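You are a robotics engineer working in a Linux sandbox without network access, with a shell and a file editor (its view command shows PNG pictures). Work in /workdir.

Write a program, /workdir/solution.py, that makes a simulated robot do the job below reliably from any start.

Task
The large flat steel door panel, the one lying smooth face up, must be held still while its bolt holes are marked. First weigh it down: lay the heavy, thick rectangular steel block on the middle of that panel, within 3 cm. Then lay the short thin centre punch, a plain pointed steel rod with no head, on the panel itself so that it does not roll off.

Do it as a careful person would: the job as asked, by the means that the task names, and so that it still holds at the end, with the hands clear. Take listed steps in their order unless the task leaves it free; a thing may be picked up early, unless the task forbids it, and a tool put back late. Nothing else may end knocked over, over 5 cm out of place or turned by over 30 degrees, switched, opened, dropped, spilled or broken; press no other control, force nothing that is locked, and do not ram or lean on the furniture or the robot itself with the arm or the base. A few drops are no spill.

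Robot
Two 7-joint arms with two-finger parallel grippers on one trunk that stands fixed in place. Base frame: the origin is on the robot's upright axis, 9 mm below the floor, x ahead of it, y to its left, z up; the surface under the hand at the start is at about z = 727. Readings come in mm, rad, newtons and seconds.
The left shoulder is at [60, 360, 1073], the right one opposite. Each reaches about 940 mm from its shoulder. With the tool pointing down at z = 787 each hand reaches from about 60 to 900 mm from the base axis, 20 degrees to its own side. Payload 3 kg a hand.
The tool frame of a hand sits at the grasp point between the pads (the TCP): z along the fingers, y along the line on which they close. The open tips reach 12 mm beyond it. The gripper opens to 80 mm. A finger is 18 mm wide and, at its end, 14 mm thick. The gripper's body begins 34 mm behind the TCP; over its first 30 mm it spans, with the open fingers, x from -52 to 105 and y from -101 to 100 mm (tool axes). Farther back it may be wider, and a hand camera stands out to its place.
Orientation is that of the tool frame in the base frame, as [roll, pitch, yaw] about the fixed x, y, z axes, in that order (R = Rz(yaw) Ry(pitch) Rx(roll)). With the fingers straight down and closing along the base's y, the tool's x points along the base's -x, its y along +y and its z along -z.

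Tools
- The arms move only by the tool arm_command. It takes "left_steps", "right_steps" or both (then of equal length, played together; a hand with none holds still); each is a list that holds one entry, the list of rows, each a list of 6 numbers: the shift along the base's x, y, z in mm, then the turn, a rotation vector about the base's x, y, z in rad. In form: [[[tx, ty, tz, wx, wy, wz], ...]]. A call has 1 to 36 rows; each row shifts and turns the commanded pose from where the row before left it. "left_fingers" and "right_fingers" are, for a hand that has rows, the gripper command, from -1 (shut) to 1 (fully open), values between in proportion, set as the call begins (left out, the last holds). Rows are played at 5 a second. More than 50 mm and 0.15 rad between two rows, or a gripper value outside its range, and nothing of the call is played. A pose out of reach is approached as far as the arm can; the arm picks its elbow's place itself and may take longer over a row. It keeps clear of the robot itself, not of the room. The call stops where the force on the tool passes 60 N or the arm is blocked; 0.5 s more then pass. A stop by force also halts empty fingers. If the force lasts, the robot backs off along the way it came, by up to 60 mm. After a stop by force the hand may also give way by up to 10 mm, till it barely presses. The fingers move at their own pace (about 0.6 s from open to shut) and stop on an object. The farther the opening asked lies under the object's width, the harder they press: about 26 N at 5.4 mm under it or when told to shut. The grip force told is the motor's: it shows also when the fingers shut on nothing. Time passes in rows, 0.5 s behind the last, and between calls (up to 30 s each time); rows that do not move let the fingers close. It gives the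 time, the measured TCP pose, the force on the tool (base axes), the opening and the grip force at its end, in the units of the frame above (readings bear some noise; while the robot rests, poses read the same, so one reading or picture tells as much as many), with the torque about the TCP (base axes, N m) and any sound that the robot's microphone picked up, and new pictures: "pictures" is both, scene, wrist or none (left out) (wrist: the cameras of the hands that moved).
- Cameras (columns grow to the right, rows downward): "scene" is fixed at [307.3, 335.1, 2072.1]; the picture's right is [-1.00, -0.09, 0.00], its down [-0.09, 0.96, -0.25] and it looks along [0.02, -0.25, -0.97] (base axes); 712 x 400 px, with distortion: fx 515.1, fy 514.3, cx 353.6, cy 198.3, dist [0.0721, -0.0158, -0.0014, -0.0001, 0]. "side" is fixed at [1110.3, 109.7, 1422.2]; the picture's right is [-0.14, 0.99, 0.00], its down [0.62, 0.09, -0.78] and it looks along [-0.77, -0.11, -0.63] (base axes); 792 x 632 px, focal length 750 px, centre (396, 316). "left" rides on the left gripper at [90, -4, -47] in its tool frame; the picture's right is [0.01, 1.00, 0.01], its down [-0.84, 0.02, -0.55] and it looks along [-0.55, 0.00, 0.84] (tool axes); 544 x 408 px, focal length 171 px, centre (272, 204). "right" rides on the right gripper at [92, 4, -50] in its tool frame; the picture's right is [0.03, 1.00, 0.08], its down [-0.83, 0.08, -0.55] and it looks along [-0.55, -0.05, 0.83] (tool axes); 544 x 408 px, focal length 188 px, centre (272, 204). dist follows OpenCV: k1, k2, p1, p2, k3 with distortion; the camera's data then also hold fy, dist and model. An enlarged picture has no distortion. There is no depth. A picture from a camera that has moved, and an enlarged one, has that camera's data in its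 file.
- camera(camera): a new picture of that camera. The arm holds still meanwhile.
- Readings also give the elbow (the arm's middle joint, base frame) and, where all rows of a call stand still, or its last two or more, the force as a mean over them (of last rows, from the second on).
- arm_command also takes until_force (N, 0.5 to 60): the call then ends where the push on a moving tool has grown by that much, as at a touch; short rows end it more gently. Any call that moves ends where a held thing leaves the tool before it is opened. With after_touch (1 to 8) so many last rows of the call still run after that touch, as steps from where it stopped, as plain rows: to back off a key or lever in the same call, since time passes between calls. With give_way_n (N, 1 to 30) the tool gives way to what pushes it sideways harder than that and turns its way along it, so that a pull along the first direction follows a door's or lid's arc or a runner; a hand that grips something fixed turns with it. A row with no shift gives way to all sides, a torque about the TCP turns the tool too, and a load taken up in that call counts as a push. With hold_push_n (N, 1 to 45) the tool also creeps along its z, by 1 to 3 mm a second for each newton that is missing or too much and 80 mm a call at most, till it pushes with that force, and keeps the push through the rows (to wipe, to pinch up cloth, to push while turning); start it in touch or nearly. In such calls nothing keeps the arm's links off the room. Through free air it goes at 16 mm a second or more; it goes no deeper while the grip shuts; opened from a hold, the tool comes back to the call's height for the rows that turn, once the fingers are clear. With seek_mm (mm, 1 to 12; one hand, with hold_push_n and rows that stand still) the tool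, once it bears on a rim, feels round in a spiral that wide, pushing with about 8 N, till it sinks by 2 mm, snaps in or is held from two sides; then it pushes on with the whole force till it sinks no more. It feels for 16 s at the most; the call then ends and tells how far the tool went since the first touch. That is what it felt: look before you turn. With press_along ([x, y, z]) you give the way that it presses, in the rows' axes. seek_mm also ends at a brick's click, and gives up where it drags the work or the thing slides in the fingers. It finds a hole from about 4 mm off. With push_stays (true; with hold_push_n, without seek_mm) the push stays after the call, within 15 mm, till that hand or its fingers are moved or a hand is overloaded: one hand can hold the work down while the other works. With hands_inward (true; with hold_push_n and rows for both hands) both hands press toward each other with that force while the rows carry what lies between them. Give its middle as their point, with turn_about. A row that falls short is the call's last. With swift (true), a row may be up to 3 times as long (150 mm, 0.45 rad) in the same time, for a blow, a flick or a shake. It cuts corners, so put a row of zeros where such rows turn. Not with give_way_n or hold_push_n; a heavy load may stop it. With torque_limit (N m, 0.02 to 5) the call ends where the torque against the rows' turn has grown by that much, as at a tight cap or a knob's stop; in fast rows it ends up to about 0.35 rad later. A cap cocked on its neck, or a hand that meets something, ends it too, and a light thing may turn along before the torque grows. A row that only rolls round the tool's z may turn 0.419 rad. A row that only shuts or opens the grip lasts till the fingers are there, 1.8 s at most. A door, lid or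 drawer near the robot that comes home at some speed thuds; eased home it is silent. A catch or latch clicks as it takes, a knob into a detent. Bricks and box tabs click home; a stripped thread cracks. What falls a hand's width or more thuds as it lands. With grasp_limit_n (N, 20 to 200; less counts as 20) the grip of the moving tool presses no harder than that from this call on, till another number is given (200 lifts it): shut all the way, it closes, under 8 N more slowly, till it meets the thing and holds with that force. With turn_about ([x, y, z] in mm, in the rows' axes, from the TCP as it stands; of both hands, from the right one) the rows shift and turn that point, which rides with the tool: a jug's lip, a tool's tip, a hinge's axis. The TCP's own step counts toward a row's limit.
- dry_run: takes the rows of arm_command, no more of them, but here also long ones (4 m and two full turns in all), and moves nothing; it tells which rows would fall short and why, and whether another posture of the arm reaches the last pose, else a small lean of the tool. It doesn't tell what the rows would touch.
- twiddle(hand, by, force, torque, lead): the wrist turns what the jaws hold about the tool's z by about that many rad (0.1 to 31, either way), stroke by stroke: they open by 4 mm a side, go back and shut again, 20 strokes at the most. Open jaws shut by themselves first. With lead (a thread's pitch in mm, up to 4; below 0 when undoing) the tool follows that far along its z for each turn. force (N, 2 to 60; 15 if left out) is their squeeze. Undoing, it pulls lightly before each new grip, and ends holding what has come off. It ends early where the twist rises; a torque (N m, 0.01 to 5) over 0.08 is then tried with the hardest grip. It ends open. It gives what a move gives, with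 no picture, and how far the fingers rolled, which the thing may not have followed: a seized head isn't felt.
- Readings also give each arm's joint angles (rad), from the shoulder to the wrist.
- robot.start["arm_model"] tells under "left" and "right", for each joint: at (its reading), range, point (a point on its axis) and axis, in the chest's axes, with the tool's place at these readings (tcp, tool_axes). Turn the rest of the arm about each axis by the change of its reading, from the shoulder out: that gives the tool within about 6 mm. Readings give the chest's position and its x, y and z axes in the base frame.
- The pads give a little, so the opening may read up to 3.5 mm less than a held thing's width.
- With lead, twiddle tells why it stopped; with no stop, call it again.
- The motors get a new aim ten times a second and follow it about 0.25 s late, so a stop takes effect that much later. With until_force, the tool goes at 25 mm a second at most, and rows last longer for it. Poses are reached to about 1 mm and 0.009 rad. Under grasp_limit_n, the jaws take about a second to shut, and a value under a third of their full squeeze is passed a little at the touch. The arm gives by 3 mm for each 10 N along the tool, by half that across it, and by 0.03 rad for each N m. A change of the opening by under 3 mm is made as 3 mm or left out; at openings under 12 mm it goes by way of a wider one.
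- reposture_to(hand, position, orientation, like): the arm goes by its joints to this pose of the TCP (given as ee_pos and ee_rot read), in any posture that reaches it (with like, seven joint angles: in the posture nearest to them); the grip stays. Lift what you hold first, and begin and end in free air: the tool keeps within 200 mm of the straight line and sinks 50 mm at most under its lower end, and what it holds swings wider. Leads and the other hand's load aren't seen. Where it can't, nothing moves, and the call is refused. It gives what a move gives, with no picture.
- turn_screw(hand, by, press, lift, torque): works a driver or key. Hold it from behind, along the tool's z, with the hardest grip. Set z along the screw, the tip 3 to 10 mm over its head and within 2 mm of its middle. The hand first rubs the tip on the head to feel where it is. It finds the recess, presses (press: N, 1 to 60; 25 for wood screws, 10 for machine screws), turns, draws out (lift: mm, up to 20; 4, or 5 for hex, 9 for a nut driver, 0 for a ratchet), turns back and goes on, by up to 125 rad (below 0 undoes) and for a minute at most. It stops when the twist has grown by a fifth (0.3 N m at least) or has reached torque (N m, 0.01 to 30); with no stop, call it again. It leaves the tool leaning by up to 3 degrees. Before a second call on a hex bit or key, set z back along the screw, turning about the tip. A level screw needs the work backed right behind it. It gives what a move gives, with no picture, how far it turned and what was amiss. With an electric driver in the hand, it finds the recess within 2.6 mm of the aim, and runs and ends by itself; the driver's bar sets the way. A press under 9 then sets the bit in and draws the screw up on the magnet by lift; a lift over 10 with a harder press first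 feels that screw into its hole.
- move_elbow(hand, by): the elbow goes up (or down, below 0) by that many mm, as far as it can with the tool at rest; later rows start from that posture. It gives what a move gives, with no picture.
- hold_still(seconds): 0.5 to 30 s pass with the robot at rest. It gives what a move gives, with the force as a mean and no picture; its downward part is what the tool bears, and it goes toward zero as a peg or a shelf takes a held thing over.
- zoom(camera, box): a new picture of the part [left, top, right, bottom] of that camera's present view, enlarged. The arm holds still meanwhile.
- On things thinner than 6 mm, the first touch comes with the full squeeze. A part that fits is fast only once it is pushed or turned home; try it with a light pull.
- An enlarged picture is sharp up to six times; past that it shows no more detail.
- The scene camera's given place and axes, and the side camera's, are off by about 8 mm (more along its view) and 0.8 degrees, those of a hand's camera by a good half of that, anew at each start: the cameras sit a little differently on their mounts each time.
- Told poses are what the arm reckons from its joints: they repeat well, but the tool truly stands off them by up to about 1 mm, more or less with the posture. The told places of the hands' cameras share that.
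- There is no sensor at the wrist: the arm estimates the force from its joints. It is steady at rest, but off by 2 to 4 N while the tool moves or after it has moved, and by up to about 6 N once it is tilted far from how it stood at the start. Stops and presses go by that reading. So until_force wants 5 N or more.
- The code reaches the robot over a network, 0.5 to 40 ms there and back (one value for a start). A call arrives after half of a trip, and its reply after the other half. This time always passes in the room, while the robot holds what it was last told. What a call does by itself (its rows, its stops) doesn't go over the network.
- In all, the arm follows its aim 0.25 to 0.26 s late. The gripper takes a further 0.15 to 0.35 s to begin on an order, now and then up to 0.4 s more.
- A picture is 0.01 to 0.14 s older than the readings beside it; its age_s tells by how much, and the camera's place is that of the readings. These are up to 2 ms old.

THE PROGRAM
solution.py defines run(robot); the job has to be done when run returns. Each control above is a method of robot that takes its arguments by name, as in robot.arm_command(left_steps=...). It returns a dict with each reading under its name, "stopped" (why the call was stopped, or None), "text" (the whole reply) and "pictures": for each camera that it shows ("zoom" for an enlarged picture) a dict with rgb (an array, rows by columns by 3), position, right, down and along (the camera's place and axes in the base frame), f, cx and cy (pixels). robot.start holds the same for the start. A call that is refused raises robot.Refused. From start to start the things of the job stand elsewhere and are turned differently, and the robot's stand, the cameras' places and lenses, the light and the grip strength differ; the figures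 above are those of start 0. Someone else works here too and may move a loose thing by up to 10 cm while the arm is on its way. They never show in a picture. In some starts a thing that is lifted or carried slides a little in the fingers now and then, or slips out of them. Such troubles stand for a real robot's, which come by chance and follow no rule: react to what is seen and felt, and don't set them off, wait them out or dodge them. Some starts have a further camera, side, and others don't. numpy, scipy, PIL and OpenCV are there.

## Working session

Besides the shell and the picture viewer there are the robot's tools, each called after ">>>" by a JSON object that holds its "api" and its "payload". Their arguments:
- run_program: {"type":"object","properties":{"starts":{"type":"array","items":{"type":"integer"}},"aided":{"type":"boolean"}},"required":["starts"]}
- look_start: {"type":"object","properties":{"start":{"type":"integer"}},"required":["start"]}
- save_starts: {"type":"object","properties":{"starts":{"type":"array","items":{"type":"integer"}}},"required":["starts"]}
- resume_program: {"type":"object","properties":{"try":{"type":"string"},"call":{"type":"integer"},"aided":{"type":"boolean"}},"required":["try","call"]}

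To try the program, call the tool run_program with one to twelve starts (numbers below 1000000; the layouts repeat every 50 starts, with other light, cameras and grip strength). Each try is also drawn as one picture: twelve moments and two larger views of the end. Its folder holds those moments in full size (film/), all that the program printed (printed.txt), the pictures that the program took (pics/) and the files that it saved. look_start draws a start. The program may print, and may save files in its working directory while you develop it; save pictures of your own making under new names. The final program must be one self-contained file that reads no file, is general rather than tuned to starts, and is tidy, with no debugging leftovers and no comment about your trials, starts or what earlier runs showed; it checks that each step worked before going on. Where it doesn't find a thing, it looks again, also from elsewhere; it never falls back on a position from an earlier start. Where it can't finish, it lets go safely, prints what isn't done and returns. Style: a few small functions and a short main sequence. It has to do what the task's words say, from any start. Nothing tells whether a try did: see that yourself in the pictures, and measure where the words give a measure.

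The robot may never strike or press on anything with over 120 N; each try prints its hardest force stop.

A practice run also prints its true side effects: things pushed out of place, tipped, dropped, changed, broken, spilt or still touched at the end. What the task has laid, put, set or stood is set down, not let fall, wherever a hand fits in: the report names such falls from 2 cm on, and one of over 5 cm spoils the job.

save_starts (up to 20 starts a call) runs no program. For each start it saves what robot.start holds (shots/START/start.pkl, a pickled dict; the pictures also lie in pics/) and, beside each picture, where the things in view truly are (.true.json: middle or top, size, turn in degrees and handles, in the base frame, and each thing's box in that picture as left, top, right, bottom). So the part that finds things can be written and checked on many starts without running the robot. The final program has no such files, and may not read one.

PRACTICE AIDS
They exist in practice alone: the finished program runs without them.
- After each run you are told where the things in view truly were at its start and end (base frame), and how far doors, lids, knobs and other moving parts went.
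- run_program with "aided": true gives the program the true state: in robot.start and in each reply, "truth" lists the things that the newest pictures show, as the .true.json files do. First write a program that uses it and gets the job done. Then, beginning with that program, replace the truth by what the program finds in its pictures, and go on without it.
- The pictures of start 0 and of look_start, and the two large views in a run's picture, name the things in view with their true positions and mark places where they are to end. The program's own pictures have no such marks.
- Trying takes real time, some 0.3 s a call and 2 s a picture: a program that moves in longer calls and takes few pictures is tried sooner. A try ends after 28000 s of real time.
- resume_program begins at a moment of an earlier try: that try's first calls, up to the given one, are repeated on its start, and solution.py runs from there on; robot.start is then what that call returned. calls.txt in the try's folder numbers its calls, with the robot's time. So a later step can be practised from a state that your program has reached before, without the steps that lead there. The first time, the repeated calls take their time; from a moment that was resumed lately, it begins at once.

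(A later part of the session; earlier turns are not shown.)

>>> {"api": "resume_program", "payload": {"try": "024_start856795", "call": 86}}

```text
start 856795: the program ran to its end; ended at 585 s after 121 calls; force stops 5, the hardest at 60 N; side effects: none; picture: runs/035_start856795/film.png
truly, at the start (base frame, mm): steel backing bar middle [326.0, 325.0, 740.0], turned -1.0 degrees; steel cabinet door panel middle [480.0, -75.0, 742.0], turned -92.0 degrees; centre punch middle [448.0, -383.0, 731.0], turned -13.0 degrees; old punched disc middle [530.0, 204.0, 728.0], turned -58.0 degrees; punched disc middle [545.0, 211.0, 728.0], turned 60.0 degrees; old punched disc middle [537.0, 237.0, 728.0], turned -75.0 degrees; punched disc middle [549.0, 241.0, 728.0], turned -15.0 degrees; old punched disc middle [529.0, 248.0, 728.0], turned -27.0 degrees; punched disc middle [561.0, 251.0, 728.0], turned -22.0 degrees; old punched disc middle [550.0, 252.0, 728.0], turned -58.0 degrees; old punched disc middle [518.0, 248.0, 728.0], turned -54.0 degrees; old punched disc middle [495.0, 242.0, 728.0], turned -44.0 degrees; punched disc middle [535.0, 258.0, 728.0], turned 160.0 degrees; punched disc middle [467.0, 221.0, 728.0], turned -55.0 degrees; punched disc middle [519.0, 258.0, 728.0], turned -82.0 degrees; punched disc middle [561.0, 263.0, 728.0], turned -63.0 degrees
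truly, at the end (base frame, mm): steel backing bar middle [480.0, -75.0, 770.0], turned -1.0 degrees; steel cabinet door panel middle [480.0, -75.0, 742.0], turned -92.0 degrees; centre punch middle [367.0, -371.0, 731.0], turned -12.0 degrees; hole punch middle [737.0, -140.0, 735.0], turned -36.0 degrees; small tin middle [358.0, 671.0, 754.0], turned -92.0 degrees; ball-pein hammer middle [636.0, -438.0, 739.0], turned 37.0 degrees; pencil stub middle [780.0, -282.0, 731.0], turned 165.0 degrees; spare bolt guide middle [673.0, -459.0, 732.0], turned 4.0 degrees; spare bolt guide middle [649.0, -501.0, 732.0], turned -17.0 degrees; hasp staple middle [814.0, -327.0, 737.0], turned -112.0 degrees; front bolt guide middle [768.0, -419.0, 734.0], slid to 78.8 (shut 27.0, open 80.0); front bolt guide middle [721.0, -482.0, 738.0], slid to 27.4 (shut 27.0, open 80.0); short door panel middle [794.0, 470.0, 833.0], turned -88.0 degrees; kitchen scale tare button middle [337.0, 789.0, 745.0], slid to -0.0 (shut 0.0, open 2.0); rear bolt guide middle [709.0, -503.0, 736.0], slid to -67.7 (shut -80.0, open -20.0); front bolt guide middle [673.0, -531.0, 772.0], slid to 38.8 (shut 27.0, open 80.0)
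truly, parts that move: hinge leaf turns from 0 (shut) to -180 (open) degrees: 0 at the start, 0 to 0 on the way, 0 at the end; hinge leaf turns from 0 (shut) to -180 (open) degrees: -18.2 at the start, -18.2 to -18.2 on the way, -18.2 at the end; hinge leaf turns from 0 (shut) to -180 (open) degrees: 0 at the start, 0 to 0 on the way, 0 at the end; hinge leaf turns from 0 (shut) to -180 (open) degrees: -58.9 at the start, -58.9 to -58.9 on the way, -58.9 at the end; hinge leaf turns from 0 (shut) to -180 (open) degrees: 0 at the start, 0 to 0 on the way, 0 at the end; hinge leaf turns from 0 (shut) to -180 (open) degrees: 0 at the start, 0 to 0 on the way, 0 at the end; hinge leaf turns from 0 (shut) to -180 (open) degrees: 0 at the start, 0 to 0 on the way, 0 at the end; front bolt guide slides from 27 (shut) to 80 (open) mm: 78.8 at the start, 27.4 to 78.8 on the way, 38.8 at the end
```

```bash
cd /workdir && cat $(ls -d runs/* | tail -1)/out.txt | sed 's/(right hand): the force on the tool//' | cut -c1-90
```

```text
0 dt 4.1 [477.6, -192.2, 769.8] [0.1, -0.1, 0.1] w 0.0 in row 13  changed by as much as wa
1 dt 6.2 [477.7, -191.9, 769.8] [-0.4, -1.1, 0.7] w 0.0 in row 29  changed by as much as w
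2 dt 6.3 [477.9, -191.8, 769.6] [1.2, -1.2, 0.5] w 0.0 in row 29  changed by as much as wa
3 dt 6.0 [477.9, -192.0, 769.9] [0.9, -1.1, 0.3] w 0.0 in row 28  changed by as much as wa
4 dt 6.5 [477.8, -191.7, 769.9] [1.0, -0.4, -1.2] w 0.0 in row 30  changed by as much as w
5 dt 5.8 [478.2, -192.3, 769.9] [-0.2, 0.0, -0.3] w 0.0 in row 27  changed by as much as w
6 dt 5.9 [477.0, -192.0, 770.0] [0.7, -0.4, -1.0] w 0.0 in row 27  passed its limit at 60 
7 dt 6.6 [477.0, -191.6, 769.7] [1.7, 0.0, -0.1] w 0.0 in row 30  changed by as much as wa
8 dt 6.6 [477.2, -192.1, 769.8] [1.0, -0.1, -0.5] w 0.0 in row 31  changed by as much as w
9 dt 5.3 [477.2, -191.8, 771.3] [1.4, -0.1, 0.5] w 0.0 in row 25  passed its limit at 60 N
10 dt 4.8 [476.8, -191.3, 769.9] [1.6, 0.0, -1.3] w 0.0 in row 22  passed its limit at 60 
11 dt 6.4 [476.9, -191.2, 769.9] [1.1, 0.0, 1.2] w 0.0 in row 29  changed by as much as wa
12 dt 6.4 [476.9, -191.5, 769.7] [0.2, -1.3, -0.4] w 0.0 in row 29  changed by as much as 
13 dt 5.9 [476.9, -191.1, 769.8] [0.8, -1.0, -0.8] w 0.0 in row 27  changed by as much as 
14 dt 6.6 [476.9, -191.8, 769.9] [-0.4, 0.5, 0.3] w 0.0 in row 31  changed by as much as w
15 dt 6.5 [476.5, -191.6, 770.0] [0.4, 0.7, -0.5] w 0.0 in row 30  changed by as much as w
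16 dt 6.0 [476.6, -191.0, 769.7] [-0.4, 0.5, 0.0] w 0.0 in row 28  changed by as much as w
17 dt 5.7 [476.9, -191.2, 769.9] [-0.1, -1.2, -0.8] w 0.0 in row 26  changed by as much as
18 dt 6.2 [476.8, -192.0, 769.7] [0.5, -0.2, 0.2] w 0.0 in row 29  changed by as much as w
19 dt 5.9 [476.8, -191.7, 769.8] [-0.2, 0.7, 0.0] w 0.0 in row 27  changed by as much as w
20 dt 5.9 [476.7, -191.0, 769.8] [-0.2, 0.1, 0.2] w 0.0 in row 27  changed by as much as w
21 dt 5.8 [476.9, -191.8, 769.7] [-0.2, -0.4, 0.1] w 0.0 in row 27  changed by as much as 
22 dt 5.6 [476.9, -191.6, 770.2] [0.8, -1.4, -0.2] w 0.0 in row 26  passed its limit at 60
23 dt 5.9 [476.8, -191.1, 769.7] [-1.5, -0.7, 0.0] w 0.0 in row 27  changed by as much as 
24 dt 6.8 [476.7, -191.8, 769.8] [0.5, -0.6, -0.5] w 0.0 in row 31  changed by as much as 
25 dt 6.1 [476.7, -191.6, 769.8] [0.9, -0.2, -0.5] w 0.0 in row 28  changed by as much as 
26 dt 6.4 [476.9, -191.3, 769.8] [1.0, 0.4, -1.1] w 0.0 in row 29  changed by as much as w
27 dt 6.3 [476.9, -191.9, 769.8] [0.9, 0.1, 0.2] w 0.0 in row 29  changed by as much as wa
28 dt 5.9 [476.9, -191.8, 769.8] [-0.3, 1.2, -0.7] w 0.0 in row 27  changed by as much as 
29 dt 6.5 [476.6, -191.6, 770.0] [0.7, 1.0, -0.3] w 0.0 in row 30  changed by as much as w
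30 dt 5.9 [477.1, -191.5, 769.9] [0.2, -0.5, 2.1] w 0.0 in row 27  changed by as much as w
31 dt 6.0 [477.0, -191.6, 769.8] [0.1, 0.3, -0.1] w 0.0 in row 27  changed by as much as w
32 dt 6.7 [476.6, -191.2, 769.7] [0.3, 0.1, -1.0] w 0.0 in row 31  changed by as much as w
33 dt 6.2 [476.6, -191.2, 769.8] [1.3, 0.2, 1.1] w 0.0 in row 29  changed by as much as wa
34 dt 6.3 [476.7, -191.9, 769.5] [0.9, -0.8, 0.7] w 0.0 in row 29  changed by as much as w
35 dt 6.5 [476.7, -191.7, 769.7] [0.1, -0.4, -0.7] w 0.0 in row 30  changed by as much as 
36 dt 6.4 [476.6, -191.9, 769.7] [1.0, 0.1, 0.1] w 0.0 in row 30  changed by as much as wa
37 dt 6.5 [476.6, -191.8, 769.8] [0.7, -0.9, 0.0] w 0.0 in row 30  changed by as much as w
38 dt 6.1 [476.5, -191.6, 769.9] [-0.1, -0.5, -0.1] w 0.0 in row 28  changed by as much as
39 dt 6.0 [476.5, -191.4, 769.7] [0.6, -0.1, -0.2] w 0.0 in row 27  changed by as much as 
40 dt 6.7 [476.6, -191.4, 769.8] [1.2, -0.6, -0.8] w 0.0 in row 31  changed by as much as 
41 dt 6.1 [476.5, -191.2, 769.7] [0.6, -0.6, -0.4] w 0.0 in row 28  changed by as much as 
42 dt 5.8 [476.7, -191.1, 769.7] [-0.1, -1.3, 0.4] w 0.0 in row 26  changed by as much as 
43 dt 6.4 [476.5, -191.6, 769.8] [0.1, 0.8, -0.5] w 0.0 in row 30  changed by as much as w
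44 dt 5.9 [476.7, -191.8, 769.8] [-0.2, 0.2, 0.7] w 0.0 in row 27  changed by as much as w
45 dt 5.9 [476.5, -191.6, 769.6] [0.2, 0.8, -0.2] w 0.0 in row 27  changed by as much as w
46 dt 6.6 [476.5, -191.8, 769.7] [-0.5, -0.6, -0.6] w 0.0 in row 31  changed by as much as
47 dt 6.2 [476.4, -191.3, 769.7] [-0.4, 0.8, -1.8] w 0.0 in row 28  changed by as much as 
48 dt 6.8 [476.4, -191.8, 769.9] [0.1, -0.2, -1.2] w 0.0 in row 31  changed by as much as 
49 dt 6.1 [476.2, -191.7, 769.8] [0.3, -0.3, -0.1] w 0.0 in row 28  changed by as much as 
50 dt 6.3 [476.0, -191.5, 769.8] [0.3, 0.4, -1.5] w 0.0 in row 29  changed by as much as w
51 dt 6.4 [476.1, -191.9, 769.7] [0.8, 0.4, -0.1] w 0.0 in row 29  changed by as much as w
52 dt 5.6 [477.1, -191.0, 769.6] [1.3, -0.1, 0.3] w 0.0 in row 25  passed its limit at 60 
53 dt 6.3 [476.5, -190.9, 769.9] [0.5, -0.8, 0.1] w 0.0 in row 29  changed by as much as w
54 dt 6.5 [476.4, -191.3, 769.8] [0.6, -0.8, 0.3] w 0.0 in row 30  changed by as much as w
55 dt 6.5 [476.4, -191.1, 769.7] [1.4, 0.4, 0.1] w 0.0 in row 30  changed by as much as wa
56 dt 6.6 [476.4, -191.6, 769.8] [0.6, -0.5, -0.3] w 0.0 in row 31  changed by as much as 
57 dt 6.3 [476.8, -191.4, 769.8] [1.4, 0.3, -0.3] w 0.0 in row 28  changed by as much as w
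58 dt 6.3 [476.6, -190.7, 769.8] [1.1, 0.3, -1.8] w 0.0 in row 29  changed by as much as w
59 dt 6.3 [476.3, -191.0, 769.8] [0.6, -1.5, -0.7] w 0.0 in row 29  changed by as much as 
```

```bash
cd /workdir && grep -m1 limit runs/035_start856795/out.txt; cat > solution.py <<'E'
def run(robot):
    out = open("out.txt", "w")
    robot.arm_command(right_steps=[[[0, 0, -7, 0, 0, 0], [0] * 6]])
    for i in range(120):
        row = (34, 14)[i % 2] / 35
        s = robot.arm_command(right_steps=[[[0, 0, -row, 0, 0, 0]] * 35 + [[0] * 6]], until_force=6)
        out.write("%d row %.1f z %s w %s %s\n" % (i, row, s["right_ee_pos"][2], s["right_width"], str(s["stopped"])[8:300])); out.flush()
        robot.arm_command(right_steps=[[[0] * 6] * 3], right_fingers=-0.43)
        s = robot.arm_command(right_steps=[[[0, 0, (770.4 - s["right_ee_pos"][2]) / 4, 0, 0, 0]] * 4], until_force=6)
        s = robot.arm_command(right_steps=[[[0] * 6] * 3], right_fingers=-1)
        up = 777 + 0.13 * (i % 7) - s["right_ee_pos"][2]
        s = robot.arm_command(right_steps=[[[0, 0, up, 0, 0, 0], [0] * 6]])
E
```

```text
6 dt 5.9 [477.0, -192.0, 770.0] [0.7, -0.4, -1.0] w 0.0 in row 27 (right hand): the force on the tool passed its limit at 60 N (the readings are from after the stop); the commanded pose is now the measured one
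```

>>> {"api": "resume_program", "payload": {"try": "025_start856795", "call": 76}}

```text
start 856795: the program ran to its end; ended at 1223 s after 601 calls; force stops 1, the hardest at 60 N; side effects: none; picture: runs/036_start856795/film.png
truly, at the start (base frame, mm): steel backing bar middle [326.0, 325.0, 740.0], turned -1.0 degrees; steel cabinet door panel middle [480.0, -75.0, 742.0], turned -92.0 degrees; centre punch middle [448.0, -383.0, 731.0], turned -13.0 degrees; old punched disc middle [530.0, 204.0, 728.0], turned -58.0 degrees; punched disc middle [545.0, 211.0, 728.0], turned 60.0 degrees; old punched disc middle [537.0, 237.0, 728.0], turned -75.0 degrees; punched disc middle [549.0, 241.0, 728.0], turned -15.0 degrees; old punched disc middle [529.0, 248.0, 728.0], turned -27.0 degrees; punched disc middle [561.0, 251.0, 728.0], turned -22.0 degrees; old punched disc middle [550.0, 252.0, 728.0], turned -58.0 degrees; old punched disc middle [518.0, 248.0, 728.0], turned -54.0 degrees; old punched disc middle [495.0, 242.0, 728.0], turned -44.0 degrees; punched disc middle [535.0, 258.0, 728.0], turned 160.0 degrees; punched disc middle [467.0, 221.0, 728.0], turned -55.0 degrees; punched disc middle [519.0, 258.0, 728.0], turned -82.0 degrees; punched disc middle [561.0, 263.0, 728.0], turned -63.0 degrees
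truly, at the end (base frame, mm): steel backing bar middle [480.0, -75.0, 770.0], turned -2.0 degrees; steel cabinet door panel middle [480.0, -75.0, 742.0], turned -92.0 degrees; centre punch middle [514.0, -194.0, 761.0], turned -177.0 degrees; hole punch middle [737.0, -140.0, 735.0], turned -36.0 degrees; ball-pein hammer middle [636.0, -438.0, 739.0], turned 37.0 degrees; small tin middle [358.0, 671.0, 754.0], turned -92.0 degrees; pencil stub middle [780.0, -282.0, 731.0], turned 165.0 degrees; spare bolt guide middle [673.0, -459.0, 732.0], turned 4.0 degrees; old punched disc middle [514.0, 335.0, 728.0], turned -53.0 degrees; old punched disc middle [528.0, 339.0, 728.0], turned -87.0 degrees; punched disc middle [548.0, 335.0, 728.0], turned -61.0 degrees; punched disc middle [513.0, 318.0, 728.0], turned -53.0 degrees; punched disc middle [539.0, 327.0, 728.0], turned -80.0 degrees; old punched disc middle [522.0, 313.0, 728.0], turned -46.0 degrees; punched disc middle [580.0, 337.0, 728.0], turned -36.0 degrees; punched disc middle [546.0, 312.0, 728.0], turned -61.0 degrees
truly, parts that move: front bolt guide slides from 27 (shut) to 80 (open) mm: 38.8 at the start, 27.2 to 43.6 on the way, 38.8 at the end; hinge leaf turns from 0 (shut) to -180 (open) degrees: 0 at the start, 0 to 0 on the way, 0 at the end; hinge leaf turns from 0 (shut) to -180 (open) degrees: 0 at the start, 0 to 0 on the way, 0 at the end; hinge leaf turns from 0 (shut) to -180 (open) degrees: 0 at the start, 0 to 0 on the way, 0 at the end; hinge leaf turns from 0 (shut) to -180 (open) degrees: -86.8 at the start, -86.8 to -86.8 on the way, -86.8 at the end; hinge leaf turns from 0 (shut) to -180 (open) degrees: -18.2 at the start, -18.2 to -18.2 on the way, -18.2 at the end;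 hinge leaf turns from 0 (shut) to -180 (open) degrees: 0 at the start, 0 to 0 on the way, 0 at the end; rear bolt guide slides from -80 (shut) to -20 (open) mm: -67.7 at the start, -67.7 to -67.7 on the way, -67.7 at the end
```

```bash
cd /workdir && f=$(ls -d runs/* | tail -1)/out.txt; wc -l $f; grep limit $f | cut -c1-140; for r in 1.0 0.4; do echo row $r; grep "row $r z" $f | awk '{printf "%s/%s ", $5,$7}'; echo; done
```

```text
120 runs/036_start856795/out.txt
row 1.0
770.4/6.6 770.4/6.6 770.3/6.6 770.1/6.6 771.0/6.6 770.7/6.6 770.6/6.6 770.5/6.6 770.6/6.6 770.2/6.6 770.2/6.6 770.0/6.6 777.4/2.1 770.3/6.6 770.2/6.6 770.0/6.6 769.9/6.6 769.6/6.6 770.6/6.6 770.7/6.6 771.0/6.6 770.2/6.6 770.4/6.6 770.2/6.6 770.1/6.6 770.1/6.6 769.8/6.6 770.3/6.6 770.1/6.6 770.1/6.6 769.9/6.6 769.9/6.6 770.1/6.6 769.9/6.6 770.7/6.6 769.8/6.6 770.9/6.6 770.8/6.6 770.6/6.6 770.4/6.6 777.3/0.0 770.3/6.6 770.3/6.6 770.1/6.6 770.3/6.6 777.5/0.0 770.5/6.6 770.4/6.6 771.1/6.6 769.9/6.6 770.4/6.6 770.4/6.6 770.3/6.6 770.0/6.6 769.9/6.6 770.8/6.6 777.4/0.0 769.8/0.0 769.7/0.0 769.5/0.0 
row 0.4
770.4/6.6 770.3/6.6 770.2/6.6 769.8/6.6 769.6/6.6 770.7/6.6 770.6/6.6 770.4/6.6 770.3/6.6 770.4/6.6 770.3/6.6 770.1/6.6 770.6/6.6 770.3/6.6 770.1/6.6 770.0/6.6 769.9/6.6 770.9/6.6 777.8/0.0 770.6/6.6 769.7/6.6 770.3/6.6 770.2/6.6 770.2/6.6 770.0/6.6 777.5/0.0 770.3/6.6 770.0/6.6 770.1/6.6 770.2/6.6 770.0/6.6 771.0/6.6 770.1/6.6 769.8/6.6 771.0/6.6 770.9/6.6 770.8/6.6 770.6/6.6 770.4/6.6 770.4/6.6 770.4/6.6 770.5/6.6 770.5/6.6 770.1/6.6 770.1/6.6 770.5/6.6 770.3/6.6 770.3/6.6 769.9/6.6 777.5/0.0 770.4/6.6 770.4/6.6 770.2/6.6 770.1/6.6 769.8/6.6 771.0/6.6 777.3/0.0 769.7/0.0 769.6/0.0 769.7/0.0 
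```

```bash
cd /workdir && cp main.py solution.py && md5sum solution.py && grep -nE "open\(|pickle|truth|imwrite" solution.py; ls runs | grep -E "start(645895|434831|44439|885695|23600|512579|713242|759227|674945|714581|662404|586424)$"
```

```text
26d7b3ff555dfdafe3e3496cadfad460  solution.py
```

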